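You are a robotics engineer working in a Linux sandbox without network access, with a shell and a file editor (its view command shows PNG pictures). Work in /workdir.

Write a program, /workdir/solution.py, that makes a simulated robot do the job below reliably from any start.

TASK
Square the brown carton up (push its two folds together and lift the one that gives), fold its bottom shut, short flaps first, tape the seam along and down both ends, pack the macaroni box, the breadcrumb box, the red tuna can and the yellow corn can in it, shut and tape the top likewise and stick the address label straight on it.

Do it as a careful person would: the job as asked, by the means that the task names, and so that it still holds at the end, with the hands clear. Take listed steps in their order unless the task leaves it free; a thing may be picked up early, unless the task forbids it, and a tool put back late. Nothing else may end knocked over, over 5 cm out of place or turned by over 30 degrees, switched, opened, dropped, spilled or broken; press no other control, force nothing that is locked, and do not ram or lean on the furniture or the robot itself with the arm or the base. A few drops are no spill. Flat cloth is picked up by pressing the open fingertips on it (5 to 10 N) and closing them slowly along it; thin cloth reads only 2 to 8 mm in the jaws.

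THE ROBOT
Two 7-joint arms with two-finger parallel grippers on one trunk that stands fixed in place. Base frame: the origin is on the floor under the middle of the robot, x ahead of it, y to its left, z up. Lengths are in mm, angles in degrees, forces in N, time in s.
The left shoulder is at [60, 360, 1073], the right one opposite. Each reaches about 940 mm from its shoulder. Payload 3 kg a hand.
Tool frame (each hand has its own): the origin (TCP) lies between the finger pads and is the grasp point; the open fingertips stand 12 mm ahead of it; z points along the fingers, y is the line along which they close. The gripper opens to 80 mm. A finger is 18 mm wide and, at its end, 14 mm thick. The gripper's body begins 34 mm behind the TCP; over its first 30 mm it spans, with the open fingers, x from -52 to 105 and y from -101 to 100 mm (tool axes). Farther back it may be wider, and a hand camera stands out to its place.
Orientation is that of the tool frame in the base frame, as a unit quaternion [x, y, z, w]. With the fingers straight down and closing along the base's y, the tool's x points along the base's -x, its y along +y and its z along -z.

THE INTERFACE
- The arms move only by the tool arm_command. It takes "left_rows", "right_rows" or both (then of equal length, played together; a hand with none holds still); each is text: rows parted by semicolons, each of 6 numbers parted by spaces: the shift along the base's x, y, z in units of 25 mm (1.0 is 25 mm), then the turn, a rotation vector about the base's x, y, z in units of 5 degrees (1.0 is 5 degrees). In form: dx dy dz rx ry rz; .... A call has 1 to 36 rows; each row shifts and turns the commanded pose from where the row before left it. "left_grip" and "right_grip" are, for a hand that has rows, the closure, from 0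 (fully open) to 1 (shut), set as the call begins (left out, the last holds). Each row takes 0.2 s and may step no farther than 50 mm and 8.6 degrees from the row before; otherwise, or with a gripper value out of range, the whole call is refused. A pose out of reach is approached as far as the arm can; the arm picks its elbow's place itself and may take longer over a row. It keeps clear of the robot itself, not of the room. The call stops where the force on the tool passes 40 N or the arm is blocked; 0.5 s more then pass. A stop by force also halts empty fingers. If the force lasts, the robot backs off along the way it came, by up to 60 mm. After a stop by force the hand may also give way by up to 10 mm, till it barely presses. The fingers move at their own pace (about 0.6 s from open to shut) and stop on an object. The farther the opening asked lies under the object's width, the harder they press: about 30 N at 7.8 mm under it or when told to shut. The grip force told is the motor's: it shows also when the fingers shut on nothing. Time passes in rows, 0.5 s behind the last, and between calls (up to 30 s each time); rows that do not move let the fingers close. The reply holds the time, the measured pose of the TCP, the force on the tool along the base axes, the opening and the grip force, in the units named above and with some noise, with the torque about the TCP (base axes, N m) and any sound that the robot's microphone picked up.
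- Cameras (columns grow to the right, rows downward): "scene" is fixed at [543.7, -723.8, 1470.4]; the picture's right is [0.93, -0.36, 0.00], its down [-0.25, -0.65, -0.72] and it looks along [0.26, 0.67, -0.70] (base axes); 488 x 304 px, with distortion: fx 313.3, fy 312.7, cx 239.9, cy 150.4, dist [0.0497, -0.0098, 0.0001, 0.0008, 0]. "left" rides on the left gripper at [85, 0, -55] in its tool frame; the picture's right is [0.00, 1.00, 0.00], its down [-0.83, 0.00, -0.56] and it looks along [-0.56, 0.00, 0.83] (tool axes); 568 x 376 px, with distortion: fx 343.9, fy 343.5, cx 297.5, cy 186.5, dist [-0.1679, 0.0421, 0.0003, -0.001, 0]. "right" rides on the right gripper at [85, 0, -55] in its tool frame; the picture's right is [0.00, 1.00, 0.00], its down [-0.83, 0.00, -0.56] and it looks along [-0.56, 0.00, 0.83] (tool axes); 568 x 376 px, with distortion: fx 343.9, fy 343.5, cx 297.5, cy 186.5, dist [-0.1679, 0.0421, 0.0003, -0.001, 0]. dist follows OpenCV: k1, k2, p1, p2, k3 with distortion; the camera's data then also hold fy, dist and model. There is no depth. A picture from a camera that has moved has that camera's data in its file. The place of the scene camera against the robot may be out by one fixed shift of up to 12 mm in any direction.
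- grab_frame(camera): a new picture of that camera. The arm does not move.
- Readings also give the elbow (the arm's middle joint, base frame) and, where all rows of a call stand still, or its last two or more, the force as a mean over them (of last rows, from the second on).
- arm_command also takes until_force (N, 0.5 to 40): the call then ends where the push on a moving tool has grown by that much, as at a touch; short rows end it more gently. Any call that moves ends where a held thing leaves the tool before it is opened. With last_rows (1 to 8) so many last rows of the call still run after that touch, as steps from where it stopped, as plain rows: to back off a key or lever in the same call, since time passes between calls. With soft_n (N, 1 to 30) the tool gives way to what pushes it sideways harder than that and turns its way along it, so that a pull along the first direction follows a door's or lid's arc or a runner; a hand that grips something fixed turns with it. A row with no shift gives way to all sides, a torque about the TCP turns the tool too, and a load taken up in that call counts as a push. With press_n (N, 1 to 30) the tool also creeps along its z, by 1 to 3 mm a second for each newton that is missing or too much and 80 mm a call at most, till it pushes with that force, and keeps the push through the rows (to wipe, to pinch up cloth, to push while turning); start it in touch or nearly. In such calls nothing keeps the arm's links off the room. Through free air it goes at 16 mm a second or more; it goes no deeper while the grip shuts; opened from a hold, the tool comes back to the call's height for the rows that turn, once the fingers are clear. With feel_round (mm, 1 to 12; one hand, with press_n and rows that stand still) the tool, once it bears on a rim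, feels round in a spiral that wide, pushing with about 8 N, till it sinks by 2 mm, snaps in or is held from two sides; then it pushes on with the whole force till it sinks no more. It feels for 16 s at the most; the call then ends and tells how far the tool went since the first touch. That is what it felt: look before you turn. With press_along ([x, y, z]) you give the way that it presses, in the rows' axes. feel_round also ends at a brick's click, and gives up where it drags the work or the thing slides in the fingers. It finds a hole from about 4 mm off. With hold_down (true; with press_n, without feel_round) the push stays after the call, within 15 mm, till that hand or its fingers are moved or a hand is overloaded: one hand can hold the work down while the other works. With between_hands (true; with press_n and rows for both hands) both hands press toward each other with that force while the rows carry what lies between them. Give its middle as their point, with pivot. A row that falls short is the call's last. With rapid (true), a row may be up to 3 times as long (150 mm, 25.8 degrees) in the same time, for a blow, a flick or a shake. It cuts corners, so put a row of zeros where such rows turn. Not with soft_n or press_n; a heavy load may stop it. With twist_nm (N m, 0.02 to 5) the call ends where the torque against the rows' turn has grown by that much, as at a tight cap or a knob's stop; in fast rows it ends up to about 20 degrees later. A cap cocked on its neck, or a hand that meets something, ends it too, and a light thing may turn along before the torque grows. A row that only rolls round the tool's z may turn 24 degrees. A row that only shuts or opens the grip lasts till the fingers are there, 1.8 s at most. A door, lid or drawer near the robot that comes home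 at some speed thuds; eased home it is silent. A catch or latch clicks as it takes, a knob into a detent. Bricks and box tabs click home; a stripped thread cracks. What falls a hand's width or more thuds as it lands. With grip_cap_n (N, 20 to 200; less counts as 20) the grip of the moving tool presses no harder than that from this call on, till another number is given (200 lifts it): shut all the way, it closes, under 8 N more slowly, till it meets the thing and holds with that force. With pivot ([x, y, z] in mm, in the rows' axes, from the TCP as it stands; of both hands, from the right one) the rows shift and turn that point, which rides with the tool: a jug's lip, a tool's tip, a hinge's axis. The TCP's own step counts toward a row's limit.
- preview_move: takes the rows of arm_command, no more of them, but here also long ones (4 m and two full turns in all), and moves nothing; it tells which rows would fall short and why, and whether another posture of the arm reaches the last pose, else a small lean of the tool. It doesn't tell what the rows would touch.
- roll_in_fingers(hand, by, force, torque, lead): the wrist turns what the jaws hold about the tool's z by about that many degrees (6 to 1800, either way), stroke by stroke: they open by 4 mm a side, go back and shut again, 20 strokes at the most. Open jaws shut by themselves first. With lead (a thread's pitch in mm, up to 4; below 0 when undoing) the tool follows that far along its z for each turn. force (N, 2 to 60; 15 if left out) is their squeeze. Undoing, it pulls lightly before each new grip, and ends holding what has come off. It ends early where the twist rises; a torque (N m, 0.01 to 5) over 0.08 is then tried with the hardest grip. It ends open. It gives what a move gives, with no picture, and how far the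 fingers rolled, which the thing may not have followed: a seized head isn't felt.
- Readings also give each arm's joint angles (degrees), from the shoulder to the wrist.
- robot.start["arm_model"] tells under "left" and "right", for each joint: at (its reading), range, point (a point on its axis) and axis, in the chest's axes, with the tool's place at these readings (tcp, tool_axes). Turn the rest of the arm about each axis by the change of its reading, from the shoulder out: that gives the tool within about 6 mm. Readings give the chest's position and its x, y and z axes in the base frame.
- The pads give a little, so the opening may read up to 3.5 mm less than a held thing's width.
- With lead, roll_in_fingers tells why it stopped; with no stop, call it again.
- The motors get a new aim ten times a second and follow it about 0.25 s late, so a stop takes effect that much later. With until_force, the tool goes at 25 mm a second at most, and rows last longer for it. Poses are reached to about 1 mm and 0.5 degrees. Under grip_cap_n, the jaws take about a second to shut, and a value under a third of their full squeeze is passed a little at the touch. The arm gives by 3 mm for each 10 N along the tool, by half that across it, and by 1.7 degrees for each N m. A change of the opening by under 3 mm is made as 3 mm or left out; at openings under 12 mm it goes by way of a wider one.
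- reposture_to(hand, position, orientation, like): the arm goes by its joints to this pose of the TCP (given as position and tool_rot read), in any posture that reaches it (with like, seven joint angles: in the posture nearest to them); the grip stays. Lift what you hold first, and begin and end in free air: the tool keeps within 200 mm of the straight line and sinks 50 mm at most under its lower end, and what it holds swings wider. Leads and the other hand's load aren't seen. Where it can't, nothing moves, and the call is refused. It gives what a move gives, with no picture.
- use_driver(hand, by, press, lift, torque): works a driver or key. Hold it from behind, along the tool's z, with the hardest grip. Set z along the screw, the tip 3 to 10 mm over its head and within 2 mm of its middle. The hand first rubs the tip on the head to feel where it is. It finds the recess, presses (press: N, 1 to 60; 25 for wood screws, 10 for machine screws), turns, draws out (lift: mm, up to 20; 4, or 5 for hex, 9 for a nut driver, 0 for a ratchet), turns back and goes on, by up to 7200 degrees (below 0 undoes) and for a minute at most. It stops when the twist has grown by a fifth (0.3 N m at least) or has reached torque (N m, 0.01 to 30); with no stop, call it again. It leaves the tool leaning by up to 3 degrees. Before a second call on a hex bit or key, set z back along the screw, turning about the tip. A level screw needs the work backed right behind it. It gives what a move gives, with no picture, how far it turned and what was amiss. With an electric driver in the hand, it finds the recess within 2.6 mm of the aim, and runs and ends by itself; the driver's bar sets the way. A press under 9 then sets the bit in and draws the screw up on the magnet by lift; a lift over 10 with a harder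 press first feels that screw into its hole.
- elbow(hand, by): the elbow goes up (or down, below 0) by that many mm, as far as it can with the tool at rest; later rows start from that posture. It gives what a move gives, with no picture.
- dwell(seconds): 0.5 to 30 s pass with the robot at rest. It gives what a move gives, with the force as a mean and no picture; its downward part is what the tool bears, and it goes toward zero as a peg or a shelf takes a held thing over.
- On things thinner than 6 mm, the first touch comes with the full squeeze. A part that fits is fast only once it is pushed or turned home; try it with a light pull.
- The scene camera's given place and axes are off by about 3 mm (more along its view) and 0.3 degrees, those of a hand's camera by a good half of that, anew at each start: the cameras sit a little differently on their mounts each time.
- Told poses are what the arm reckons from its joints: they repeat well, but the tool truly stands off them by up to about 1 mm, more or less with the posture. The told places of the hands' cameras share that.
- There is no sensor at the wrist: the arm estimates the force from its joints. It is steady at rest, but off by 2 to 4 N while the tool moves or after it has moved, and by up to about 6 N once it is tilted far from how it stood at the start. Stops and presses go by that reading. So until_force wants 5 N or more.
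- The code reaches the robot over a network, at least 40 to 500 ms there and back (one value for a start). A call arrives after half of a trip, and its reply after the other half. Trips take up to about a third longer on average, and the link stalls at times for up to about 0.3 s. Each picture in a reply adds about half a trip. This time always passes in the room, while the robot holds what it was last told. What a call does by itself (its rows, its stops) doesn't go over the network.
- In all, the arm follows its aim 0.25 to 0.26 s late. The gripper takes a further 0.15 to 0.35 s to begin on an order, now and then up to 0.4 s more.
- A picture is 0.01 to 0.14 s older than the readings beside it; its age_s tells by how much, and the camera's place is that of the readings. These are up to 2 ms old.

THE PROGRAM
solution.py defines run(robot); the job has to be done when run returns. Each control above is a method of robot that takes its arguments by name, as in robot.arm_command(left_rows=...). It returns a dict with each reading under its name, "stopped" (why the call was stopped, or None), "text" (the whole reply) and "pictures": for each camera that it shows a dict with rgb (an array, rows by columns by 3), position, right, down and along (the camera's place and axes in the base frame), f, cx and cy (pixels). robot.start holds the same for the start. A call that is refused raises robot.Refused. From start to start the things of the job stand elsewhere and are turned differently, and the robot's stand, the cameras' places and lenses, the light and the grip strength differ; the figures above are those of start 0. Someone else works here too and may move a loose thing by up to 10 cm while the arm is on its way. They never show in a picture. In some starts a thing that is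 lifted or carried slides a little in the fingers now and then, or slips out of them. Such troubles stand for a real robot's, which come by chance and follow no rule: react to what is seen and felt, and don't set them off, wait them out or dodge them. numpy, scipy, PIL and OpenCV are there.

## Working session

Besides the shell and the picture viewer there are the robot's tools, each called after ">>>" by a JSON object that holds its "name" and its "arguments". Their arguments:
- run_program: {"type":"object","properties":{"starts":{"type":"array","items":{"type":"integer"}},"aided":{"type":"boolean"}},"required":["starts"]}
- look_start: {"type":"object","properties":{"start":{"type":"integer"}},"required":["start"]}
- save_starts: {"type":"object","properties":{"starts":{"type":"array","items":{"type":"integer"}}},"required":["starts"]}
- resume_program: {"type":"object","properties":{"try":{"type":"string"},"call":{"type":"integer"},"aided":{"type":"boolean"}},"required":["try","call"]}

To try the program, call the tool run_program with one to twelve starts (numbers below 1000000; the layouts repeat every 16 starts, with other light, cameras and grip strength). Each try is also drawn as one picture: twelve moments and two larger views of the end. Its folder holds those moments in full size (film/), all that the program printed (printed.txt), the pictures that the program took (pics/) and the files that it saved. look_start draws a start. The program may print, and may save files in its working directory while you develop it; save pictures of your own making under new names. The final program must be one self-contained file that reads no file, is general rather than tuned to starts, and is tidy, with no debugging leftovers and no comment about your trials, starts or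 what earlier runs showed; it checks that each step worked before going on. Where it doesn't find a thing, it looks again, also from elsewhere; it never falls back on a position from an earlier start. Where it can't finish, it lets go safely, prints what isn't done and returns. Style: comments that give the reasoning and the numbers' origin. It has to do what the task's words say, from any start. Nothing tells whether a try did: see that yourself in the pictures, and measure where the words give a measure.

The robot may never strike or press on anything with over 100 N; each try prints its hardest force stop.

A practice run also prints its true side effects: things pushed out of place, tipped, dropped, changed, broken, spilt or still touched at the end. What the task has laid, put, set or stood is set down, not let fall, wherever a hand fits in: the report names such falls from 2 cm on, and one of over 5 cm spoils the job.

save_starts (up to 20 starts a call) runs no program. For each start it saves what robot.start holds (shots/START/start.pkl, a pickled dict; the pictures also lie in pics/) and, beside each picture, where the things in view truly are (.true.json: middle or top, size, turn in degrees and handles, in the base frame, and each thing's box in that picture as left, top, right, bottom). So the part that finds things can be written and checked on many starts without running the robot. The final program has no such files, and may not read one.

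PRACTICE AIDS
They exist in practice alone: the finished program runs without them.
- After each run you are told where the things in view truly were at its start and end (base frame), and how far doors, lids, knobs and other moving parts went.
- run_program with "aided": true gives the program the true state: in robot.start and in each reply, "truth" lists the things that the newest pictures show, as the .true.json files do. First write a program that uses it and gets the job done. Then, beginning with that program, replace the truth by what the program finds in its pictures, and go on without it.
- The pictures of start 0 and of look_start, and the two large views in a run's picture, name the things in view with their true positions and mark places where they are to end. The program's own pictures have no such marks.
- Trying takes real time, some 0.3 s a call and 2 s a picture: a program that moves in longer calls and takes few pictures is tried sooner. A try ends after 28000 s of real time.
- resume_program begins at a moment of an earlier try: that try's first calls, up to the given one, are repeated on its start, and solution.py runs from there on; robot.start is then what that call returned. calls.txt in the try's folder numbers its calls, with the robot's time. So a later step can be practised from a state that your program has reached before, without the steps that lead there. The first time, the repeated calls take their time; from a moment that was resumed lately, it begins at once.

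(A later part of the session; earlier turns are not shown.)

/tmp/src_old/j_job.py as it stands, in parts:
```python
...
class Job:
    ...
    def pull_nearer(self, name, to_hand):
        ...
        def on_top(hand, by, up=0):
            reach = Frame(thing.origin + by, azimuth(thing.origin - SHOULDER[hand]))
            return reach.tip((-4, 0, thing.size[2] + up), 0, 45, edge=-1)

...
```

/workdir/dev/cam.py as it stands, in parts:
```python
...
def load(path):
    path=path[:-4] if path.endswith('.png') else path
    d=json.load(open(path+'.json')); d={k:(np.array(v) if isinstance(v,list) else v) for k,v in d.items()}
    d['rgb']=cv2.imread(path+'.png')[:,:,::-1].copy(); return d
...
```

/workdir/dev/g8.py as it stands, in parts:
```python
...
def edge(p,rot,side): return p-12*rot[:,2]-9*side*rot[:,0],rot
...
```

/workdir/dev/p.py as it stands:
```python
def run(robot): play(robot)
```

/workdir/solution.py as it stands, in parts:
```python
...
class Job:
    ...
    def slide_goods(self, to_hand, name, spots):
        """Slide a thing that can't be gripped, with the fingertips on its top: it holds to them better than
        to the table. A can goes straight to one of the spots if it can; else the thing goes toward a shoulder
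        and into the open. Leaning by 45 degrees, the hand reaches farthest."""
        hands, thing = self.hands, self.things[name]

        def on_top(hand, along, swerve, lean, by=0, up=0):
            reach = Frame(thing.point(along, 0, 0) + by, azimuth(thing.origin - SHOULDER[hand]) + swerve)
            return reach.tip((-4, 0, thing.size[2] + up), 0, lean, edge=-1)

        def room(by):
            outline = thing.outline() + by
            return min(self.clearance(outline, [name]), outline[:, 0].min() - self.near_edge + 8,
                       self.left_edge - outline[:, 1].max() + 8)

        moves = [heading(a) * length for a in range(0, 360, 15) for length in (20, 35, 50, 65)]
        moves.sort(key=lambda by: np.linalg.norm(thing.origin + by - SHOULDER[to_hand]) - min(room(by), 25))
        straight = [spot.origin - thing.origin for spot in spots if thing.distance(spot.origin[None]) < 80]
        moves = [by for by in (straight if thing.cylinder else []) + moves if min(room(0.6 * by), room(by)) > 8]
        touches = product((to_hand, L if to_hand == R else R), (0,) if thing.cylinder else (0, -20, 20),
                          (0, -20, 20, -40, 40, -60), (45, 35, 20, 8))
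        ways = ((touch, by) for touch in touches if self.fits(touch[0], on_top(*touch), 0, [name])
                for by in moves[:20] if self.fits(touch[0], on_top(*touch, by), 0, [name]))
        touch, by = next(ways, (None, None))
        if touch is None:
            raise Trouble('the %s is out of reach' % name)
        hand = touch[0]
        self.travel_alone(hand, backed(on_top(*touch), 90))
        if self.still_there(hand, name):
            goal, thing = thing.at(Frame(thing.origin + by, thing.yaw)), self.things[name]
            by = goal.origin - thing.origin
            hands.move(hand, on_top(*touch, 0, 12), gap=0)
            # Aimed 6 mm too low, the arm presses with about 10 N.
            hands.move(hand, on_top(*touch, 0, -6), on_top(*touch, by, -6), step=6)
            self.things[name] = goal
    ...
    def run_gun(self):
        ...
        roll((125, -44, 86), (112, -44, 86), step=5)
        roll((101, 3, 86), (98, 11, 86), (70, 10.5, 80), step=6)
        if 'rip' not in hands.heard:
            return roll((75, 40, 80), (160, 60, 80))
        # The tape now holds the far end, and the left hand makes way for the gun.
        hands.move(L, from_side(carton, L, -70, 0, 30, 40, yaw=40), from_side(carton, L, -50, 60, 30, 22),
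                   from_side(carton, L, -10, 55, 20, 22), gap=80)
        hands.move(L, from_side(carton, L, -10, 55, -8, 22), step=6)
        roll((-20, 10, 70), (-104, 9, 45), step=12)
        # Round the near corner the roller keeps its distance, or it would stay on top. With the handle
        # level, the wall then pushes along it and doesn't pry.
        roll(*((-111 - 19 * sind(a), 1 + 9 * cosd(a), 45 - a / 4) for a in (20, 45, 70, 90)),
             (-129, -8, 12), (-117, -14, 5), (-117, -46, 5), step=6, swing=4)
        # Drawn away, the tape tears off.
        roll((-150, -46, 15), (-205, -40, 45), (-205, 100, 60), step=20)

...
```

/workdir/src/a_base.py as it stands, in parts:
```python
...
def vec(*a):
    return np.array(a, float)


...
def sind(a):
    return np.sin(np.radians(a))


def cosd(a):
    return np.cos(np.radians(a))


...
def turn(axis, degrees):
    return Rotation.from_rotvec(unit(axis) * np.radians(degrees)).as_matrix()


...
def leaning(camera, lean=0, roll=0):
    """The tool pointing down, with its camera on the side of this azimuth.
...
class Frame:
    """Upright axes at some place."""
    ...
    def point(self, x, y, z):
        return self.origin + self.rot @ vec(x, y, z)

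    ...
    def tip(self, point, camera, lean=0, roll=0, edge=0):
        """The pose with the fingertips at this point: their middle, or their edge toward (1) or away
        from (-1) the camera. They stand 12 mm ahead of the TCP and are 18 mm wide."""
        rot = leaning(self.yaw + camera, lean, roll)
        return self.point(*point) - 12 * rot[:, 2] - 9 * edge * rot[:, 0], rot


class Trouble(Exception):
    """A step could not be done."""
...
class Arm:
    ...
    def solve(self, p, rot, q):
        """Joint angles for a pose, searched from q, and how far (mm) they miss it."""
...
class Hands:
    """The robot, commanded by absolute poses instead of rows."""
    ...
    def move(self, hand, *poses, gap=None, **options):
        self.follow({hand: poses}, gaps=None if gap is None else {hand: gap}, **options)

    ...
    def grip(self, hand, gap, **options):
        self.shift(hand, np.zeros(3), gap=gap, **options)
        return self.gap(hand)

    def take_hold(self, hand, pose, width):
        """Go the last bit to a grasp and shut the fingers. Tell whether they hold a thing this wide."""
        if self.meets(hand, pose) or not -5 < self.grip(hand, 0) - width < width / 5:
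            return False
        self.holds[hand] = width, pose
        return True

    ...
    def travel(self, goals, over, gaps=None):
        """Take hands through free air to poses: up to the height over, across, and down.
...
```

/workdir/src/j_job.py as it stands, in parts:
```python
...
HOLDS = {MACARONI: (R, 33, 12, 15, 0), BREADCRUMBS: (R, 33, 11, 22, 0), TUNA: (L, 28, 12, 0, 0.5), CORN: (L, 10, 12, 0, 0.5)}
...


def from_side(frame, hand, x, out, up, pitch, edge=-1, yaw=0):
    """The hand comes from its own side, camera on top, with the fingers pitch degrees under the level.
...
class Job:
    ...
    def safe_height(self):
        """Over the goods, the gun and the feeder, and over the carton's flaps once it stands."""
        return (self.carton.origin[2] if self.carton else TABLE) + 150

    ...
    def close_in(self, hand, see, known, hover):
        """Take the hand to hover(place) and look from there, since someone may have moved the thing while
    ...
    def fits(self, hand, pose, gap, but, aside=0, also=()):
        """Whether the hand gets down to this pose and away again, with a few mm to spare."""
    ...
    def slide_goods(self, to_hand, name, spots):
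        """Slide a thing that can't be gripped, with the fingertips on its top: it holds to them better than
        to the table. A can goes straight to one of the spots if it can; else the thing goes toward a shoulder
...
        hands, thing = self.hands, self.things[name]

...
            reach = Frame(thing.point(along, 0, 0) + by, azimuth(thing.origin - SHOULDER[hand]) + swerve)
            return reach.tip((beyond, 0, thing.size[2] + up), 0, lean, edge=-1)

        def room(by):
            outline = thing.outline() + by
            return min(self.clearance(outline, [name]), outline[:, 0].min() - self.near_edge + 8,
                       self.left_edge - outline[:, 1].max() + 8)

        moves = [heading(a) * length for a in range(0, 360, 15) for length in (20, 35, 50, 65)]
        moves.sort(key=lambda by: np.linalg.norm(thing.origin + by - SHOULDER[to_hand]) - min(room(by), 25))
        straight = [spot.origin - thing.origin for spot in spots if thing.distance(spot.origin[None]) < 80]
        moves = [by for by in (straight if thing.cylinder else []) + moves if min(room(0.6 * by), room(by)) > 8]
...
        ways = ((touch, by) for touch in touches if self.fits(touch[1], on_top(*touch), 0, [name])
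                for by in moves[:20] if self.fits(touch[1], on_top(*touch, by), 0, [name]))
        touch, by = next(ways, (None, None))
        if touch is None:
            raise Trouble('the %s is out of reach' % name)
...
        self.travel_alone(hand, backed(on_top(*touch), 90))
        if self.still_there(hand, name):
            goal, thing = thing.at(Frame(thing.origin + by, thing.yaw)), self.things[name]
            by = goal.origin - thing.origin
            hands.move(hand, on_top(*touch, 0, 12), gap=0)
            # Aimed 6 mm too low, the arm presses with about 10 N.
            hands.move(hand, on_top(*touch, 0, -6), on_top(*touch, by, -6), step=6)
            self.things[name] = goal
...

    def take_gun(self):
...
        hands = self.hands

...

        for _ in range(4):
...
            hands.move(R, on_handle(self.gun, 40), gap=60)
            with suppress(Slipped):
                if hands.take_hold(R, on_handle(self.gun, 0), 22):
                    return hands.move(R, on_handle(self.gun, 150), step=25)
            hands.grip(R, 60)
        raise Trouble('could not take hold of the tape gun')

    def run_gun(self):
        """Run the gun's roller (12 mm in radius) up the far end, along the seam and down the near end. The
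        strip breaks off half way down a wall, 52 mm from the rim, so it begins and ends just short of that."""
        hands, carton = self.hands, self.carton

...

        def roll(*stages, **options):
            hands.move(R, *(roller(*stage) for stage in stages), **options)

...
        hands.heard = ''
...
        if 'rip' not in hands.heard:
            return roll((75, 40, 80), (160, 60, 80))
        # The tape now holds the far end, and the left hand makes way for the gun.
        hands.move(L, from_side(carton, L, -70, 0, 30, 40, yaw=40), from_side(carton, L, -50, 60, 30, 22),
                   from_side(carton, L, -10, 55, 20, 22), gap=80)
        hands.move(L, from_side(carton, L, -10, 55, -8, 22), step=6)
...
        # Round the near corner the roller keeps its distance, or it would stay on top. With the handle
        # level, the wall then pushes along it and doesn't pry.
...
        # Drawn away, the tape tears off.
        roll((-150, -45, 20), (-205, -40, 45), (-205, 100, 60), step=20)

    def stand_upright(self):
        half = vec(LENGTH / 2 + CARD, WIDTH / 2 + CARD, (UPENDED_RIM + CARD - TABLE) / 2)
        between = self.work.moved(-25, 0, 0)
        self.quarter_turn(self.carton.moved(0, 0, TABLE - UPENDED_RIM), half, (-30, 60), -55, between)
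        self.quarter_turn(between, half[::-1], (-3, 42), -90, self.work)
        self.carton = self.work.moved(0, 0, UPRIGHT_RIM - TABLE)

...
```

```bash
cd /workdir && python3 - <<'E'
p='src/j_job.py'; s=open(p).read()
a=s.index("    def take_gun"); b=s.index("        if 'rip' not in hands.heard")
s=s[:a]+'''    def take_gun(self):
        """Grip the handle near the heavy roll. A weak grip would let the gun droop until the handle's end
        meets the camera, so the hand leans that far from the start."""
        hands = self.hands

        def on_handle(gun, up, lean=GUN_LEAN):
            return gun.point(GUN_GRIP, 0, up), leaning(gun.yaw + 180, lean)

        for _ in range(4):
            self.gun = self.close_in(R, see_gun, self.gun, lambda gun: on_handle(gun, 100, 0))
            hands.move(R, on_handle(self.gun, 40), gap=60)
            with suppress(Slipped):
                if hands.take_hold(R, on_handle(self.gun, 0), 22):
                    return hands.move(R, on_handle(self.gun, 150), step=25)
            hands.grip(R, 60)
        raise Trouble('could not take hold of the tape gun')

    def run_gun(self):
        """Run the gun's roller (12 mm in radius) up the far end, along the seam and down the near end. The
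        strip breaks off half way down a wall, 52 mm from the rim, so it begins and ends just short of that."""
        hands, carton = self.hands, self.carton

        def roller(x, up, tilt, twist=0):
            """The handle is tilted up from the level toward the robot; the hand is twisted on by itself.
            The roller is 236 mm ahead of the handle's middle and 34 mm to its side."""
            gun = carton.rot @ turn(Y, tilt - 90) @ leaning(90, 90)
            return (carton.point(x, 0, up) - gun @ vec(GUN_GRIP - 236, -34, 0),
                    gun @ turn(Z, twist) @ turn(Y, GUN_LEAN))

        def roll(*stages, **options):
            hands.move(R, *(roller(*stage) for stage in stages), **options)

        hands.travel({R: roller(160, 45, 80)}, self.safe_height())
        roll((140, -42, 86), step=30)
        # The tape needs 3.5 N to stick, at which the handle pries weak jaws open. They bear more the farther
        # they are pried, so the hand keeps twisting all the way up the wall.
        hands.heard = ''
        roll((125, -42, 86), (118, -42, 86), (118, -42, 86, 9), step=5, swing=3)
        roll((118, 3, 86, 12), (116, 16, 86, 6), (102, 15, 86), (90, 12, 84), (70, 12, 80), step=6, swing=3)
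'''+s[b:]
s=s.replace("roll((-20, 10, 70), (-104, 9, 45), step=12)","roll((-20, 11, 70), (-104, 10, 45), step=12)")
s=s.replace("roll(*((-111 - 19 * sind(a), 1 + 9 * cosd(a), 45 - a / 4) for a in (20, 45, 70, 90)),\n             (-129, -8, 12), (-117, -14, 5), (-117, -46, 5), step=6, swing=4)",
 "roll(*((-111 - 21 * sind(a), 1 + 10 * cosd(a), 45 - a / 4) for a in (20, 45, 70, 90)),\n             (-131, -8, 14), (-119, -14, 8), (-119, -45, 8), step=6, swing=4)")
s=s.replace("roll((-150, -46, 15),","roll((-150, -45, 20),")
s=s.replace('''0.5)}

''','''0.5)}
# How the tape gun is held: how far ahead of the handle's middle, and the hand's lean.
GUN_GRIP, GUN_LEAN = 56, -18

''',1)
s=s.replace('''        and into the open. Leaning by 45 degrees, the hand reaches farthest."""''','''        and into the open. Leaning by 45 degrees, the hand reaches farthest. A box is touched beyond its
        middle if possible, so that it doesn't tip over its near edge."""''')
s=s.replace("def on_top(hand, along, swerve, lean, by=0, up=0):","def on_top(beyond, hand, along, swerve, lean, by=0, up=0):")
s=s.replace("reach.tip((-4, 0, thing.size[2] + up)","reach.tip((beyond, 0, thing.size[2] + up)")
s=s.replace('''touches = product((to_hand, L if to_hand == R else R), (0,) if thing.cylinder else (0, -20, 20),
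                          (0, -20, 20, -40, 40, -60), (45, 35, 20, 8))''','''beyond, along = ([0], [0]) if thing.cylinder else ((10, 4, -2), (0, -20, 20))
        touches = product(beyond, (to_hand, L if to_hand == R else R), along, (0, -20, 20, -40, 40, -60), (45, 35, 20, 8))''')
s=s.replace("self.fits(touch[0], on_top","self.fits(touch[1], on_top").replace("hand = touch[0]","hand = touch[1]")
open(p,'w').write(s)
E
python3 - <<'E'
import sys
exec(open('/workdir/src/a_base.py').read())
for tilt in (86,):
    gun=turn(Y,tilt-90)@leaning(90,90)
    a=gun@turn(Z,10); b=turn(Y,10)@gun
    print(np.allclose(a,b))
E
python3 dev/dry.py 2>&1 | grep -v "near" | cut -c1-230
```

```text
True
layout 0  t820 326 63 cpu5 work [ 668. -132.] shif corn >[586. 113.]; slide [-47.   2.] y-2 ; pull brea >[ 854. -339.]; shif brea >[ 828. -277.]; shif maca >[ 828. -277.]
     tape/run_gun:675 IK right -2 [ 360. -132. 1038.] q[ 79. -62. -59. 170.  90.  12. -14.]
layout 1  t840 339 66 cpu5 work [ 668. -175.] shif tuna >[676.  59.]; shif corn >[586.  59.]; slide [-55.   5.] y0 ; pull brea >[ 846. -394.]; shif brea >[ 828. -320.]; shif maca >[ 828. -320.]
     tape/run_gun:672 IK right -15 [ 371. -175.  996.] q[ 77. -63. -81. 170.  86.  21. -60.]
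     tape/run_gun:675 IK right -37 [ 360. -175. 1023.] q[ 78. -63. -72. 170.  81.  15. -21.]
layout 2  t782 305 58 cpu4 work [ 668. -138.] slide [-41.   0.] y16 {'maca': 1}; shif brea >[ 828. -283.]; shif maca >[ 828. -283.]
     tape/run_gun:675 IK right -7 [ 360. -138. 1038.] q[ 76. -59. -58. 170.  89.  16. -12.]
layout 3  t823 328 64 cpu8 work [668. -25.] slide [-55.   2.] y0 ; pull brea >[ 865. -211.]; pull brea >[ 840. -236.]; shif brea >[ 828. -170.]; pull maca >[860. -19.]; shif maca >[ 828. -170.]
layout 4  t831 332 64 cpu6 work [ 668. -194.] shif tuna >[676.   4.]; shif corn >[586.   4.]; slide [-55.  52.] y0 ; shif brea >[ 828. -349.]; shif maca >[ 828. -349.]
     tape/run_gun:672 IK right -15 [ 371. -194.  996.] q[ 57. -32. -63. 170.  90.  55. -54.]
     tape/run_gun:675 IK right -23 [ 360. -194. 1007.] q[ 27. -24. -30. 170.  90.  65. -27.]
layout 5  t837 334 65 cpu7 work [ 668. -175.] shif tuna >[721.  68.]; slide [-55.   2.] y0 ; pull brea >[ 874. -292.]; shif brea >[ 828. -320.]; pull maca >[ 873. -156.]; shif maca >[ 828. -320.]
     tape/run_gun:672 IK right -16 [ 371. -175.  996.] q[ 77. -64. -81. 170.  86.  21. -60.]
     tape/run_gun:675 IK right -38 [ 360. -175. 1023.] q[ 78. -62. -72. 170.  81.  16. -21.]
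layout 6  t809 315 60 cpu6 work [ 668. -128.] slide [-15.   0.] y17 ; shif brea >[ 828. -273.]; pull maca >[ 863. -148.]; shif maca >[ 828. -273.]
layout 7  t848 340 66 cpu7 work [ 668. -175.] shif corn >[586.  38.]; shif tuna >[676.  38.]; slide [-64.  44.] y-2 {'tape': 0}; shif brea >[ 828. -320.]; pull maca >[ 861. -189.]; shif maca >[ 828. -320.]
     tape/run_gun:672 IK right -16 [ 371. -175.  996.] q[ 77. -63. -81. 170.  86.  21. -60.]
     tape/run_gun:675 IK right -37 [ 360. -175. 1023.] q[ 78. -63. -72. 170.  81.  15. -21.]
layout 8  t866 349 68 cpu8 work [668. -48.] shif tuna >[616. 208.]; shif corn >[586. 288.]; slide [-33.   2.] y-4 ; shif brea >[ 828. -193.]; pull maca >[ 865. -101.]; pull maca >[875. -84.]; shif maca >[ 828. -193.]
     pack_tuna/pick:196 IK left -11 [599. 235. 818.] q[ 160.  -30. -151.  141.   -3.  -12. -205.]
     pack_tuna/pick:197 IK left -29 [613. 210. 787.] q[ 160.  -37. -151.  136.   -5.  -13. -205.]
     pack_tuna/pick:199 IK left -28 [613. 210. 795.] q[ 160.  -36. -150.  136.   -5.  -12. -205.]
layout 9  t819 325 63 cpu6 work [ 668. -175.] shif tuna >[736.  48.]; slide [-55.  37.] y0 {'brea': 2}; shif brea >[ 828. -320.]; pull maca >[ 852. -188.]; shif maca >[ 828. -320.]
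     tape/run_gun:672 IK right -16 [ 371. -175.  996.] q[ 77. -64. -81. 170.  86.  21. -60.]
     tape/run_gun:675 IK right -37 [ 360. -175. 1023.] q[ 78. -62. -72. 170.  81.  16. -21.]
layout 10  t844 340 66 cpu7 work [ 668. -175.] shif tuna >[721.  63.]; shif corn >[586.  63.]; slide [-55.   2.] y0 ; shif brea >[ 828. -320.]; pull maca >[ 855. -117.]; shif maca >[ 828. -320.]
     tape/run_gun:672 IK right -17 [ 371. -175.  996.] q[ 77. -64. -81. 170.  86.  21. -60.]
     tape/run_gun:675 IK right -38 [ 360. -175. 1007.] q[ 80. -62. -77. 170.  87.  16. -37.]
layout 11  t793 312 60 cpu6 work [ 668. -125.] slide [-55.   2.] y0 ; shif brea >[ 828. -270.]; pull maca >[ 871. -144.]; shif maca >[ 828. -270.]
layout 12  t837 334 65 cpu7 work [ 668. -175.] shif tuna >[586.  23.]; slide [-65.  27.] y19 {'brea': 3}; pull brea >[ 864. -364.]; shif brea >[ 828. -320.]; pull maca >[ 864. -192.]; shif maca >[ 828. -320.]
     tape/run_gun:672 IK right -16 [ 371. -175.  996.] q[ 77. -64. -81. 170.  86.  21. -60.]
     tape/run_gun:675 IK right -39 [ 360. -175. 1023.] q[ 78. -63. -72. 170.  82.  15. -22.]
layout 13  t835 334 65 cpu7 work [ 668. -175.] shif corn >[586. 113.]; slide [-57.  41.] y-5 {'tape': 0}; pull brea >[ 848. -275.]; shif brea >[ 828. -320.]; pull maca >[ 854. -114.]; shif maca >[ 828. -320.]
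     tape/run_gun:672 IK right -16 [ 371. -175.  996.] q[ 77. -63. -81. 170.  86.  21. -60.]
     tape/run_gun:675 IK right -38 [ 360. -175. 1023.] q[ 78. -62. -72. 170.  81.  16. -21.]
layout 14  t822 326 63 cpu6 work [ 668. -175.] shif corn >[691.  63.]; slide [-55.   2.] y0 ; shif brea >[ 828. -320.]; pull maca >[ 835. -194.]; shif maca >[ 828. -320.]
     tape/run_gun:672 IK right -16 [ 371. -175.  996.] q[ 77. -64. -81. 170.  86.  21. -60.]
     tape/run_gun:675 IK right -38 [ 360. -175. 1023.] q[ 78. -63. -72. 170.  81.  15. -21.]
layout 15  t844 334 65 cpu7 work [ 668. -175.] shif tuna >[646.  63.]; slide [-24.   0.] y-15 ; pull brea >[ 849. -284.]; shif brea >[ 828. -320.]; pull maca >[ 849. -145.]; shif maca >[ 828. -320.]
     tape/run_gun:672 IK right -16 [ 371. -175.  996.] q[ 77. -63. -81. 170.  86.  21. -60.]
     tape/run_gun:675 IK right -37 [ 360. -175. 1023.] q[ 78. -63. -72. 170.  81.  15. -21.]
```

```bash
cd /workdir && cat > /tmp/t.py <<'E'
import pickle
exec(open('/workdir/src/a_base.py').read())
st=pickle.load(open('/workdir/shots/5/start.pkl','rb'))
class Rb: start=st
H=Hands(Rb); A=H.arms[R]; print(A.low,A.high)
def roller(c,x,up,tilt,yaw=0):
    gun=c.rot@turn(Z,yaw)@turn(Y,tilt-90)@leaning(90,90)
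    return c.point(x,0,up)-gun@vec(56-236,-34,0), gun@turn(Y,-18)
for cy in (-175,):
  for cz in (927,854):
    c=Frame((666,cy,cz),1)
    for x,up in ((-104,10),(-119,-14),(-119,-45),(-130,0),(-150,-45),(-180,-45)):
        o=[]
        for tilt in (-10,0,10,20,30,40,50,60,70):
            q,e=A.solve(*roller(c,x,up,tilt),vec(-14,9,7,158,80,91,-71+tilt)); o.append('%3d/%2d'%(q[3],e))
        print(cz,x,up,' '.join(o))
E
python3 /tmp/t.py
```

```text
[-160.  -95. -160.   30. -160.  -29. -205.] [160.  95. 160. 170. 160. 175. 115.]
927 -104 10 166/ 0 169/ 0 169/ 0 167/ 0 163/ 0 158/ 0 151/ 0 144/ 0 137/ 0
927 -119 -14 166/ 0 170/ 1 170/ 1 170/ 0 166/ 0 161/ 0 155/ 0 148/ 0 140/ 0
927 -119 -45 163/ 0 167/ 0 169/ 0 168/ 0 165/ 0 161/ 0 155/ 0 148/ 0 141/ 0
927 -130 0 169/ 0 170/11 170/15 170/ 7 168/ 0 163/ 0 156/ 0 149/ 0 142/ 0
927 -150 -45 167/ 0 170/ 7 170/18 170/25 170/ 4 166/ 0 160/ 0 154/ 0 146/ 0
927 -180 -45 170/ 6 170/30 170/46 170/52 170/31 170/ 9 166/ 0 159/ 0 152/ 0
854 -104 10 159/ 0 163/ 0 165/ 0 165/ 0 162/ 0 158/ 0 152/ 0 146/ 0 139/ 0
854 -119 -14 158/ 0 163/ 0 165/ 0 166/ 0 164/ 0 160/ 0 155/ 0 148/ 0 141/ 0
854 -119 -45 154/ 0 159/ 0 162/ 0 163/ 0 162/ 0 159/ 0 154/ 0 148/ 0 141/ 0
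854 -130 0 161/ 0 166/ 0 168/ 0 169/ 0 166/ 0 162/ 0 157/ 0 150/ 0 143/ 0
854 -150 -45 158/ 0 163/ 0 167/ 0 168/ 0 167/ 0 164/ 0 159/ 0 153/ 0 147/ 0
854 -180 -45 161/ 0 167/ 0 170/ 3 170/12 170/ 9 169/ 0 165/ 0 159/ 0 152/ 0
```

```bash
cd /workdir && python3 - <<'E'
p='src/j_job.py'; s=open(p).read()
a=s.index("        # Round the near corner"); b=s.index("    def stand_upright")
s=s[:a]+'''        # Round the near corner the roller keeps its distance, or it would stay on top. Then the handle is
        # laid nearly level, so that the wall pushes along it and pries less.
        roll(*((-111 - 21 * sind(a), 1 + 10 * cosd(a), 45 - a / 10) for a in (20, 45, 70, 90)),
             (-131, -7, 35), (-119, -11, 28), (-119, -15, 10), (-119, -45, 10), step=6, swing=4)
        # Drawn away, the tape tears off. The handle rises again, or the wrist would come too near the shoulder.
        roll((-135, -45, 35), (-160, -45, 55), (-205, -35, 65), (-205, 100, 70), step=20)

'''+s[b:]
open(p,'w').write(s)
E
python3 dev/dry.py 4 5 2>&1 | cut -c1-150; dev/b p.py
```

```text
layout 4  t836 332 64 cpu6 work [ 668. -194.] shif tuna >[676.   4.]; shif corn >[586.   4.]; slide [-55.  52.] y0 ; shif brea >[ 828. -349.]; shif ma
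     make_room/shift_goods:235 left near tuna can 3 [676.   1. 781.]
     make_room/shift_goods:235 right near macaroni box 4 [ 829. -346.  779.]
     tape/take_gun:634 right near tape roll 3 [ 713. -717.  819.]
     tape/take_gun:636 right near tape roll 3 [ 713. -717.  779.]
     tape/run_gun:672 IK right -4 [ 378. -194.  977.] q[ 65. -34. -73. 170.  90.  53. -63.]
     tape/tape:611 right near tape roll 3 [ 713. -717.  779.]
     tape/tape:612 right near tape roll 3 [ 713. -717.  816.]
layout 5  t842 334 65 cpu7 work [ 668. -175.] shif tuna >[721.  68.]; slide [-55.   2.] y0 ; pull brea >[ 874. -292.]; shif brea >[ 828. -320.]; pull 
     make_room/slide_goods:281 right near macaroni box -5 [ 881. -157.  799.]
     tape/take_gun:634 right near tape roll 3 [ 713. -620.  819.]
     tape/take_gun:636 right near tape roll 3 [ 713. -620.  779.]
     tape/tape:611 right near tape roll 3 [ 713. -620.  779.]
     tape/tape:612 right near tape roll 3 [ 713. -620.  816.]
```

>>> {"name": "run_program", "arguments": {"starts": [21,22,16,8,9], "aided": true}}

```text
start 21: the program ran to its end; ended at 419 s after 171 calls; force stops 0; side effects: kit carton back bottom is still touched; kit carton front bottom is still touched; picture: runs/048_start21/film.png
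truly, at the start (base frame, mm): brown carton middle [723.0, -225.0, 752.0], turned -90.0 degrees; macaroni box middle [919.0, -110.0, 770.0], turned 51.0 degrees; brown carton inside top [678.0, -225.0, 828.0], turned -90.0 degrees; breadcrumb box middle [939.0, -292.0, 767.0], turned -68.0 degrees; red tuna can middle [752.0, 11.0, 769.0], turned -93.0 degrees; yellow corn can middle [634.0, 60.0, 771.0], turned 133.0 degrees; address label middle [848.0, 45.0, 825.0], turned -90.0 degrees; label feeder middle [874.0, 45.0, 787.0], turned -90.0 degrees; brown carton back bottom flap middle [634.0, -375.0, 761.0], turned to 0.0 degrees (shut 90.0, open 0.0); brown carton front bottom flap middle [634.0, -225.0, 752.0], turned to 0.0 degrees (shut 90.0, open 0.0); brown carton left bottom flap middle [638.0, -190.0, 758.0], turned to 0.0 degrees (shut 90.0, open 0.0); brown carton back wall middle [723.0, -375.0, 761.0], turned to 178.0 degrees (shut 90.0, open 0.0); brown carton left wall middle [723.0, -190.0, 758.0], turned to 2.0 degrees (shut 90.0, open 0.0)
truly, at the end (base frame, mm): brown carton middle [668.0, -258.0, 876.0], turned 2.0 degrees; macaroni box middle [835.0, -319.0, 804.0], turned 87.0 degrees; brown carton inside top [665.0, -181.0, 921.0], turned 2.0 degrees; breadcrumb box middle [830.0, -319.0, 767.0], turned 89.0 degrees; address label middle [848.0, 45.0, 825.0], turned -90.0 degrees; brown carton left bottom flap middle [595.0, -185.0, 923.0], turned to 90.0 degrees (shut 90.0, open 0.0); brown carton left wall middle [556.0, -185.0, 876.0], turned to 87.4 degrees (shut 90.0, open 0.0); brown carton front bottom flap middle [666.0, -220.0, 927.0], turned to 90.3 degrees (shut 90.0, open 0.0); brown carton back bottom flap middle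 [670.0, -142.0, 927.0], turned to 90.3 degrees (shut 90.0, open 0.0); brown carton back wall middle [669.0, -104.0, 876.0], turned to 92.6 degrees (shut 90.0, open 0.0); brown carton right bottom flap middle [742.0, -177.0, 923.0], turned to 90.0 degrees (shut 90.0, open 0.0); brown carton left top flap middle [556.0, -185.0, 791.0], turned to -0.0 degrees (shut 90.0, open 0.0); brown carton front top flap middle [668.0, -257.0, 788.0], turned to 1.4 degrees (shut 90.0, open 0.0); brown carton right wall middle [780.0, -177.0, 876.0], turned to 87.4 degrees (shut 90.0, open 0.0); brown carton right top flap middle [780.0, -177.0, 792.0], turned to -0.0 degrees (shut 90.0, open 0.0); red tape gun middle [769.0, -328.0, 815.0], turned -180.0 degrees
truly, parts that move: brown carton back bottom flap turns from 90 (shut) to 0 (open) degrees: 0 at the start, -61.2 to 90.3 on the way, 90.3 at the end; brown carton front bottom flap turns from 90 (shut) to 0 (open) degrees: 0 at the start, -62.7 to 90.3 on the way, 90.3 at the end; brown carton left bottom flap turns from 90 (shut) to 0 (open) degrees: 0 at the start, 0 to 127.9 on the way, 90 at the end; brown carton back wall turns from 90 (shut) to 0 (open) degrees: 178 at the start, 45 to 178 on the way, 92.6 at the end; brown carton left wall turns from 90 (shut) to 0 (open) degrees: 2 at the start, 2 to 135 on the way, 87.4 at the end; brown carton back top flap turns from 90 (shut) to 0 (open) degrees: 0 at the start, -1.3 to 1.7 on the way, 0.9 at the end; brown carton left top flap turns from 90 (shut) to 0 (open) degrees: 0 at the start, 0 to 0 on the way, -0 at the end; brown carton front top flap turns from 90 (shut) to 0 (open) degrees: 0 at the start, 0 to 3 on the way, 1.4 at the end
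FAILED tape the bottom did not see the tape gun

start 22: the program ran to its end; ended at 875 s after 377 calls; force stops 0; side effects: none; picture: runs/048_start22/film.png
truly, at the start (base frame, mm): brown carton middle [661.0, -131.0, 752.0], turned -73.0 degrees; macaroni box middle [926.0, -165.0, 770.0], turned 75.0 degrees; brown carton inside top [618.0, -144.0, 828.0], turned -73.0 degrees; breadcrumb box middle [920.0, -310.0, 767.0], turned 9.0 degrees; red tuna can middle [783.0, 64.0, 769.0], turned -161.0 degrees; yellow corn can middle [700.0, 169.0, 771.0], turned -120.0 degrees; address label middle [888.0, 78.0, 825.0], turned -92.0 degrees; brown carton back bottom flap middle [619.0, -300.0, 761.0], turned to 0.0 degrees (shut 90.0, open 0.0); brown carton right bottom flap middle [632.0, -333.0, 754.0], turned to -0.0 degrees (shut 90.0, open 0.0); brown carton front bottom flap middle [576.0, -157.0, 752.0], turned to 0.0 degrees (shut 90.0, open 0.0); brown carton left bottom flap middle [570.0, -122.0, 758.0], turned to 0.0 degrees (shut 90.0, open 0.0); brown carton back wall middle [704.0, -275.0, 761.0], turned to 178.0 degrees (shut 90.0, open 0.0); brown carton right wall middle [714.0, -309.0, 754.0], turned to 2.0 degrees (shut 90.0, open 0.0); label feeder middle [914.0, 77.0, 787.0], turned -92.0 degrees; brown carton left wall middle [651.0, -98.0, 758.0], turned to 2.0 degrees (shut 90.0, open 0.0); brown carton left top flap middle [732.0, -73.0, 758.0], turned to 0.0 degrees (shut 90.0, open 0.0)
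truly, at the end (base frame, mm): brown carton middle [655.0, -205.0, 802.0], turned 179.0 degrees; address label middle [655.0, -93.0, 855.0], turned -91.0 degrees; brown carton right top flap middle [580.0, -126.0, 849.0], turned to 89.9 degrees (shut 90.0, open 0.0); brown carton back top flap middle [651.0, -90.0, 853.0], turned to 90.2 degrees (shut 90.0, open 0.0); brown carton front top flap middle [656.0, -167.0, 853.0], turned to 90.2 degrees (shut 90.0, open 0.0); brown carton right wall middle [542.0, -126.0, 802.0], turned to 87.5 degrees (shut 90.0, open 0.0); brown carton back wall middle [652.0, -52.0, 802.0], turned to 92.5 degrees (shut 90.0, open 0.0); brown carton left top flap middle [727.0, -132.0, 849.0], turned to 89.9 degrees (shut 90.0, open 0.0); brown carton back bottom flap middle [651.0, -90.0, 752.0], turned to 90.0 degrees (shut 90.0, open 0.0); brown carton left wall middle [765.0, -131.0, 802.0], turned to 87.5 degrees (shut 90.0, open 0.0)
truly, parts that move: brown carton back bottom flap turns from 90 (shut) to 0 (open) degrees: 0 at the start, -62.2 to 90.3 on the way, 90 at the end; brown carton right bottom flap turns from 90 (shut) to 0 (open) degrees: -0 at the start, -1.4 to 126.8 on the way, 89.7 at the end; brown carton front bottom flap turns from 90 (shut) to 0 (open) degrees: 0 at the start, -62.6 to 90.3 on the way, 90 at the end; brown carton left bottom flap turns from 90 (shut) to 0 (open) degrees: 0 at the start, 0 to 126.4 on the way, 89.7 at the end; brown carton back wall turns from 90 (shut) to 0 (open) degrees: 178 at the start, 45 to 178 on the way, 92.5 at the end; brown carton right wall turns from 90 (shut) to 0 (open) degrees: 2 at the start, 2 to 135 on the way, 87.5 at the end; brown carton left wall turns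 from 90 (shut) to 0 (open) degrees: 2 at the start, 2 to 135 on the way, 87.5 at the end; brown carton left top flap turns from 90 (shut) to 0 (open) degrees: 0 at the start, 0 to 127.3 on the way, 89.9 at the end

start 16: the program ran to its end; ended at 833 s after 325 calls; force stops 1, the hardest at 40 N; side effects: kit label is still touched; picture: runs/048_start16/film.png
truly, at the start (base frame, mm): brown carton middle [718.0, -132.0, 752.0], turned -92.0 degrees; macaroni box middle [911.0, -155.0, 770.0], turned 178.0 degrees; brown carton inside top [673.0, -130.0, 828.0], turned -92.0 degrees; breadcrumb box middle [900.0, -293.0, 767.0], turned -114.0 degrees; red tuna can middle [740.0, 150.0, 769.0], turned 91.0 degrees; yellow corn can middle [752.0, 65.0, 771.0], turned -135.0 degrees; address label middle [853.0, 62.0, 825.0], turned -94.0 degrees; brown carton back bottom flap middle [623.0, -278.0, 761.0], turned to 0.0 degrees (shut 90.0, open 0.0); brown carton right bottom flap middle [625.0, -313.0, 754.0], turned to -0.0 degrees (shut 90.0, open 0.0); brown carton front bottom flap middle [629.0, -128.0, 752.0], turned to 0.0 degrees (shut 90.0, open 0.0); brown carton left bottom flap middle [634.0, -93.0, 758.0], turned to 0.0 degrees (shut 90.0, open 0.0); brown carton back wall middle [711.0, -282.0, 761.0], turned to 178.0 degrees (shut 90.0, open 0.0); brown carton right wall middle [710.0, -317.0, 754.0], turned to 2.0 degrees (shut 90.0, open 0.0); brown carton left wall middle [719.0, -97.0, 758.0], turned to 2.0 degrees (shut 90.0, open 0.0); brown carton back top flap middle [800.0, -285.0, 761.0], turned to 0.0 degrees (shut 90.0, open 0.0); brown carton front top flap middle [807.0, -136.0, 752.0], turned to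 0.0 degrees (shut 90.0, open 0.0)
truly, at the end (base frame, mm): brown carton middle [702.0, -208.0, 802.0], turned 180.0 degrees; address label middle [856.0, 62.0, 838.0], turned -94.0 degrees; label feeder middle [879.0, 61.0, 787.0], turned -94.0 degrees; brown carton back wall middle [696.0, -54.0, 802.0], turned to 92.5 degrees (shut 90.0, open 0.0); brown carton back top flap middle [696.0, -92.0, 853.0], turned to 90.3 degrees (shut 90.0, open 0.0); brown carton left top flap middle [773.0, -133.0, 849.0], turned to 90.0 degrees (shut 90.0, open 0.0); brown carton left wall middle [811.0, -132.0, 802.0], turned to 87.5 degrees (shut 90.0, open 0.0); brown carton back bottom flap middle [696.0, -92.0, 752.0], turned to 90.0 degrees (shut 90.0, open 0.0); brown carton front top flap middle [702.0, -170.0, 853.0], turned to 90.2 degrees (shut 90.0, open 0.0); brown carton right top flap middle [625.0, -129.0, 849.0], turned to 90.0 degrees (shut 90.0, open 0.0); brown carton right wall middle [587.0, -130.0, 802.0], turned to 87.5 degrees (shut 90.0, open 0.0); leaflet middle [1095.0, -203.0, 883.0], turned -89.0 degrees; red tape gun middle [779.0, -466.0, 779.0], turned 14.0 degrees
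truly, parts that move: brown carton back bottom flap turns from 90 (shut) to 0 (open) degrees: 0 at the start, -62.4 to 90.3 on the way, 90 at the end; brown carton right bottom flap turns from 90 (shut) to 0 (open) degrees: -0 at the start, -1.3 to 125 on the way, 89.7 at the end; brown carton front bottom flap turns from 90 (shut) to 0 (open) degrees: 0 at the start, -63.1 to 90.3 on the way, 90 at the end; brown carton left bottom flap turns from 90 (shut) to 0 (open) degrees: 0 at the start, 0 to 124.6 on the way, 89.7 at the end; brown carton back wall turns from 90 (shut) to 0 (open) degrees: 178 at the start, 45 to 178 on the way, 92.5 at the end; brown carton right wall turns from 90 (shut) to 0 (open) degrees: 2 at the start, 2 to 135 on the way, 87.5 at the end; brown carton left wall turns from 90 (shut) to 0 (open) degrees: 2 at the start, 2 to 135 on the way, 87.5 at the end; brown carton back top flap turns from 90 (shut) to 0 (open) degrees: 0 at the start, -82.1 to 90.3 on the way, 90.3 at the end
FAILED stick the label on stopped in row 1 (left hand): the force on the tool passed its limit at 40 N (the readings are from after the stop); the commanded pose is now the measured one

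start 8: the program ran to its end; ended at 150 s after 65 calls; force stops 0; side effects: none; picture: runs/048_start8/film.png
truly, at the start (base frame, mm): brown carton middle [706.0, -48.0, 752.0], turned -94.0 degrees; macaroni box middle [913.0, -88.0, 770.0], turned 174.0 degrees; brown carton inside top [661.0, -44.0, 828.0], turned -94.0 degrees; breadcrumb box middle [882.0, -182.0, 767.0], turned 9.0 degrees; red tuna can middle [649.0, 137.0, 769.0], turned 130.0 degrees; yellow corn can middle [915.0, 127.0, 771.0], turned 164.0 degrees; address label middle [756.0, 235.0, 825.0], turned -74.0 degrees; label feeder middle [781.0, 242.0, 787.0], turned -74.0 degrees; brown carton left bottom flap middle [624.0, -6.0, 758.0], turned to 0.0 degrees (shut 90.0, open 0.0); brown carton back bottom flap middle [606.0, -190.0, 761.0], turned to 0.0 degrees (shut 90.0, open 0.0); brown carton right bottom flap middle [607.0, -226.0, 754.0], turned to -0.0 degrees (shut 90.0, open 0.0); brown carton left wall middle [708.0, -13.0, 758.0], turned to 2.0 degrees (shut 90.0, open 0.0); brown carton front bottom flap middle [617.0, -41.0, 752.0], turned to 0.0 degrees (shut 90.0, open 0.0); brown carton back wall middle [694.0, -197.0, 761.0], turned to 178.0 degrees (shut 90.0, open 0.0); brown carton right wall middle [692.0, -232.0, 754.0], turned to 2.0 degrees (shut 90.0, open 0.0); brown carton left top flap middle [793.0, -19.0, 758.0], turned to 0.0 degrees (shut 90.0, open 0.0)
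truly, at the end (base frame, mm): macaroni box middle [929.0, -22.0, 770.0], turned 173.0 degrees; brown carton inside top [627.0, 0.0, 828.0], turned -91.0 degrees; breadcrumb box middle [826.0, -191.0, 767.0], turned 89.0 degrees; red tuna can middle [645.0, 161.0, 769.0], turned -140.0 degrees; yellow corn can middle [584.0, 229.0, 771.0], turned -77.0 degrees; address label middle [756.0, 235.0, 825.0], turned -74.0 degrees; brown carton left bottom flap middle [587.0, 35.0, 758.0], turned to 0.0 degrees (shut 90.0, open 0.0); brown carton front bottom flap middle [583.0, 0.0, 752.0], turned to 0.1 degrees (shut 90.0, open 0.0); brown carton left wall middle [672.0, 34.0, 758.0], turned to 2.0 degrees (shut 90.0, open 0.0); brown carton right bottom flap middle [585.0, -185.0, 754.0], turned to -0.0 degrees (shut 90.0, open 0.0); red tape gun middle [809.0, -371.0, 779.0], turned 6.0 degrees; brown carton right wall middle [670.0, -186.0, 754.0], turned to 2.0 degrees (shut 90.0, open 0.0); brown carton back bottom flap middle [581.0, -150.0, 761.0], turned to 0.0 degrees (shut 90.0, open 0.0); brown carton back wall middle [670.0, -151.0, 761.0], turned to 178.0 degrees (shut 90.0, open 0.0)
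truly, parts that move: brown carton left bottom flap turns from 90 (shut) to 0 (open) degrees: 0 at the start, 0 to 0 on the way, 0 at the end; brown carton back bottom flap turns from 90 (shut) to 0 (open) degrees: 0 at the start, 0 to 0 on the way, 0 at the end; brown carton right bottom flap turns from 90 (shut) to 0 (open) degrees: -0 at the start, -0 to -0 on the way, -0 at the end; brown carton left wall turns from 90 (shut) to 0 (open) degrees: 2 at the start, 2 to 2 on the way, 2 at the end; brown carton front bottom flap turns from 90 (shut) to 0 (open) degrees: 0 at the start, 0 to 0.1 on the way, 0.1 at the end; brown carton back wall turns from 90 (shut) to 0 (open) degrees: 178 at the start, 178 to 178 on the way, 178 at the end; brown carton right wall turns from 90 (shut) to 0 (open) degrees: 2 at the start, 2 to 2 on the way, 2 at the end; brown carton left top flap turns from 90 (shut) to 0 (open) degrees: 0 at the start, 0 to 0 on the way, 0 at the end
FAILED make room for the carton the macaroni box is out of reach

start 9: the program ran to its end; ended at 169 s after 112 calls; force stops 0; side effects: none; picture: runs/048_start9/film.png
truly, at the start (base frame, mm): macaroni box middle [915.0, -171.0, 770.0], turned -85.0 degrees; brown carton inside top [679.0, -191.0, 828.0], turned -101.0 degrees; breadcrumb box middle [902.0, -356.0, 767.0], turned -27.0 degrees; red tuna can middle [761.0, -2.0, 769.0], turned -95.0 degrees; yellow corn can middle [658.0, 84.0, 771.0], turned -166.0 degrees; address label middle [905.0, 82.0, 825.0], turned -79.0 degrees; brown carton back bottom flap middle [608.0, -330.0, 761.0], turned to 0.0 degrees (shut 90.0, open 0.0); brown carton back wall middle [695.0, -347.0, 761.0], turned to 178.0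 degrees (shut 90.0, open 0.0); brown carton front bottom flap middle [636.0, -183.0, 752.0], turned to 0.0 degrees (shut 90.0, open 0.0); brown carton back top flap middle [782.0, -364.0, 761.0], turned to 0.0 degrees (shut 90.0, open 0.0); brown carton left bottom flap middle [646.0, -149.0, 758.0], turned to 0.0 degrees (shut 90.0, open 0.0); brown carton left wall middle [730.0, -165.0, 758.0], turned to 2.0 degrees (shut 90.0, open 0.0); red tape gun middle [746.0, -553.0, 779.0], turned 11.0 degrees; brown carton front top flap middle [810.0, -217.0, 752.0], turned to 0.0 degrees (shut 90.0, open 0.0); brown carton left top flap middle [813.0, -181.0, 758.0], turned to 0.0 degrees (shut 90.0, open 0.0)
truly, at the end (base frame, mm): brown carton middle [675.0, -176.0, 752.0], turned -92.0 degrees; macaroni box middle [872.0, -182.0, 777.0], turned -79.0 degrees; brown carton inside top [631.0, -174.0, 828.0], turned -92.0 degrees; breadcrumb box middle [829.0, -318.0, 767.0], turned 90.0 degrees; red tuna can middle [708.0, 84.0, 769.0], turned -80.0 degrees; yellow corn can middle [587.0, 64.0, 771.0], turned -166.0 degrees; address label middle [905.0, 82.0, 825.0], turned -79.0 degrees; brown carton back bottom flap middle [581.0, -322.0, 761.0], turned to 0.0 degrees (shut 90.0, open 0.0); brown carton back wall middle [670.0, -326.0, 761.0], turned to 178.0 degrees (shut 90.0, open 0.0); brown carton back top flap middle [758.0, -329.0, 761.0], turned to 0.0 degrees (shut 90.0, open 0.0); red tape gun middle [746.0, -553.0, 779.0], turned 11.0 degrees; brown carton front bottom flap middle [586.0, -173.0, 752.0], turned to 0.0 degrees (shut 90.0, open 0.0); brown carton left bottom flap middle [592.0, -138.0, 758.0], turned to 0.0 degrees (shut 90.0, open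 0.0)
truly, parts that move: brown carton back bottom flap turns from 90 (shut) to 0 (open) degrees: 0 at the start, 0 to 0 on the way, 0 at the end; brown carton back wall turns from 90 (shut) to 0 (open) degrees: 178 at the start, 178 to 178 on the way, 178 at the end; brown carton front bottom flap turns from 90 (shut) to 0 (open) degrees: 0 at the start, 0 to 0 on the way, 0 at the end; brown carton back top flap turns from 90 (shut) to 0 (open) degrees: 0 at the start, 0 to 0 on the way, 0 at the end; brown carton left bottom flap turns from 90 (shut) to 0 (open) degrees: 0 at the start, 0 to 0 on the way, 0 at the end; brown carton left wall turns from 90 (shut) to 0 (open) degrees: 2 at the start, 2 to 2 on the way, 2 at the end; brown carton front top flap turns from 90 (shut) to 0 (open) degrees: 0 at the start, 0 to 0 on the way, 0 at the end; brown carton left top flap turns from 90 (shut) to 0 (open) degrees: 0 at the start, 0 to 0 on the way, 0 at the end
FAILED make room for the carton could not take hold of the macaroni box
```

```bash
cd /workdir; echo 21; W=135 dev/s 048_start21 | grep -A24 "STEP 6" | grep -v "pic "; echo 16;  W=135 dev/s 048_start16 | grep -A14 "STEP 15" | grep -v "pic "; grep -h "r run_gun" runs/048_start16/log.txt | sed 's/ T [-0-9. ]* g/ g/; s/ q [-0-9 ]*/ /' | cut -c1-110 | head -8
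```

```text
21
STEP 6 tape the bottom
#131 t321 r look_at_c:895 e0.5/0 676 -382 1188 F 1 0 -0 g79 
SEE carton [ 668 -180 927. ] y1 [94 90. 82 79 2.5] q0.96/0.99/175 ERR [-0 -0 0. ] -0.2
#133 t326 r close_in:865 e0.7/0 708 -617 878 F 1 0 -0 g79 
SEE gun [ 664 -628 779. ] y189 q0.96/1.00/113 ERR [6 1 0. ] -0.4
#135 t331 r take_gun:1411 e0.4/0 608 -638 818 F 1 -1 0 g60 
#136 t334 r take_gun:1413 e0.7/0 609 -637 778 F 2 -0 0 g60 
#137 t335 r take_gun:1413 e0.3/0 609 -637 778 F 3 -0 1 g22 
#138 t338 r take_gun:1414 e1.8/0 610 -637 927 F 3 -0 -2 g22 
#139 t345 r run_gun:1433 e137.2/70 771 -297 1133 F 0 1 0 g0 heard: thud | stopped in row 31 (right hand): the held thing left the tool;
#140 t348 l tape:1390 e3.5/0 654 -43 1021 F 0 -1 1 g61 
#141 t354 l look_at_c:895 e3.2/0 532 -35 1185 F -0 0 0 g79 
#141 t354 r look_at_c:895 e0.5/0 533 -325 1188 F 0 -1 -1 g79 
SEE carton NOT the long flaps stand at 50 and 54 degrees
#144 t356 l look_at_c:895 e1.1/0 499 -77 1188 F 0 -0 0 g79 
#144 t356 r look_at_c:895 e1.3/0 501 -283 1189 F -1 -0 1 g79 
SEE carton NOT the long flaps stand at 51 and 54 degrees
#147 t359 l look_at_c:895 e1.4/0 576 -1 1187 F 0 -0 0 g79 
#147 t359 r look_at_c:895 e1.4/0 574 -358 1187 F -1 -0 0 g79 
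16
STEP 15 stick the label on
#315 t818 r lay_label:1622 e1.0/0 520 -472 1099 F 1 -0 -2 g79 
#316 t821 l close_in:865 e0.7/0 811 64 934 F -0 1 1 g79 
SEE label [796 66. 825. ] y-3 q0.97/1.00/117 ERR [0 0. 0. ] 0.2
#318 t826 l lay_label:1625 e0.6/0 767 67 842 F 1 0 3 g39 
#319 t827 l lay_label:1626 e0.7/0 802 65 834 F 1 -1 3 g39 
#320 t829 l lay_label:1628 e1.8/0 800 65 834 F -1 -0 4 g18 
#321 t830 l lay_label:1629 e0.9/0 803 65 846 F 1 1 4 g17 
#322 t832 l lay_label:1630 e3.1/0 804 65 850 F 1 1 6 g0 stopped in row 1 (left hand): the force on the tool passed its limit at 40 N (t
", line 1750, in play
<run_path>.Stopped: stopped in row 1 (left hand): the force on the tool passed its limit at 40 N (the readings are from after the stop)

#144 t353 r run_gun:1433 e0.9/0.2 835.4 -129.4 1154.4 F 0.8 -1.5 -7.3 g21.8 
#145 t354 r run_gun:1434 e1.6/0.5 835.4 -131.0 1067.4 F -0.7 -0.9 -7.6 g21.8 
#146 t356 r run_gun:1438 e4.0/2.9 815.7 -132.6 1067.5 F 9.2 -1.4 -6.7 g23.9 heard: rip
#147 t362 r run_gun:1439 e2.9/0.2 745.3 -132.8 1125.0 F 2.6 -0.3 2.6 g21.8 heard: rip, rip, rip
#150 t372 r run_gun:1446 e1.7/1.0 464.7 -140.7 1089.3 F 0.1 -2.5 -0.3 g22.0 heard: rip, rip, rip, rip, rip
#151 t379 r run_gun:1449 e3.9/1.1 379.4 -142.1 944.9 F -8.2 -0.6 -7.3 g22.3 heard: rip, rip
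#152 t383 r run_gun:1452 e1.3/0.6 437.5 -140.9 1207.0 F 0.4 -1.3 -7.6 g21.8 heard: snap
#294 t754 r run_gun:1433 e1.5/0.3 859.8 -134.6 1082.0 F 1.3 -1.2 -7.2 g21.8 
```

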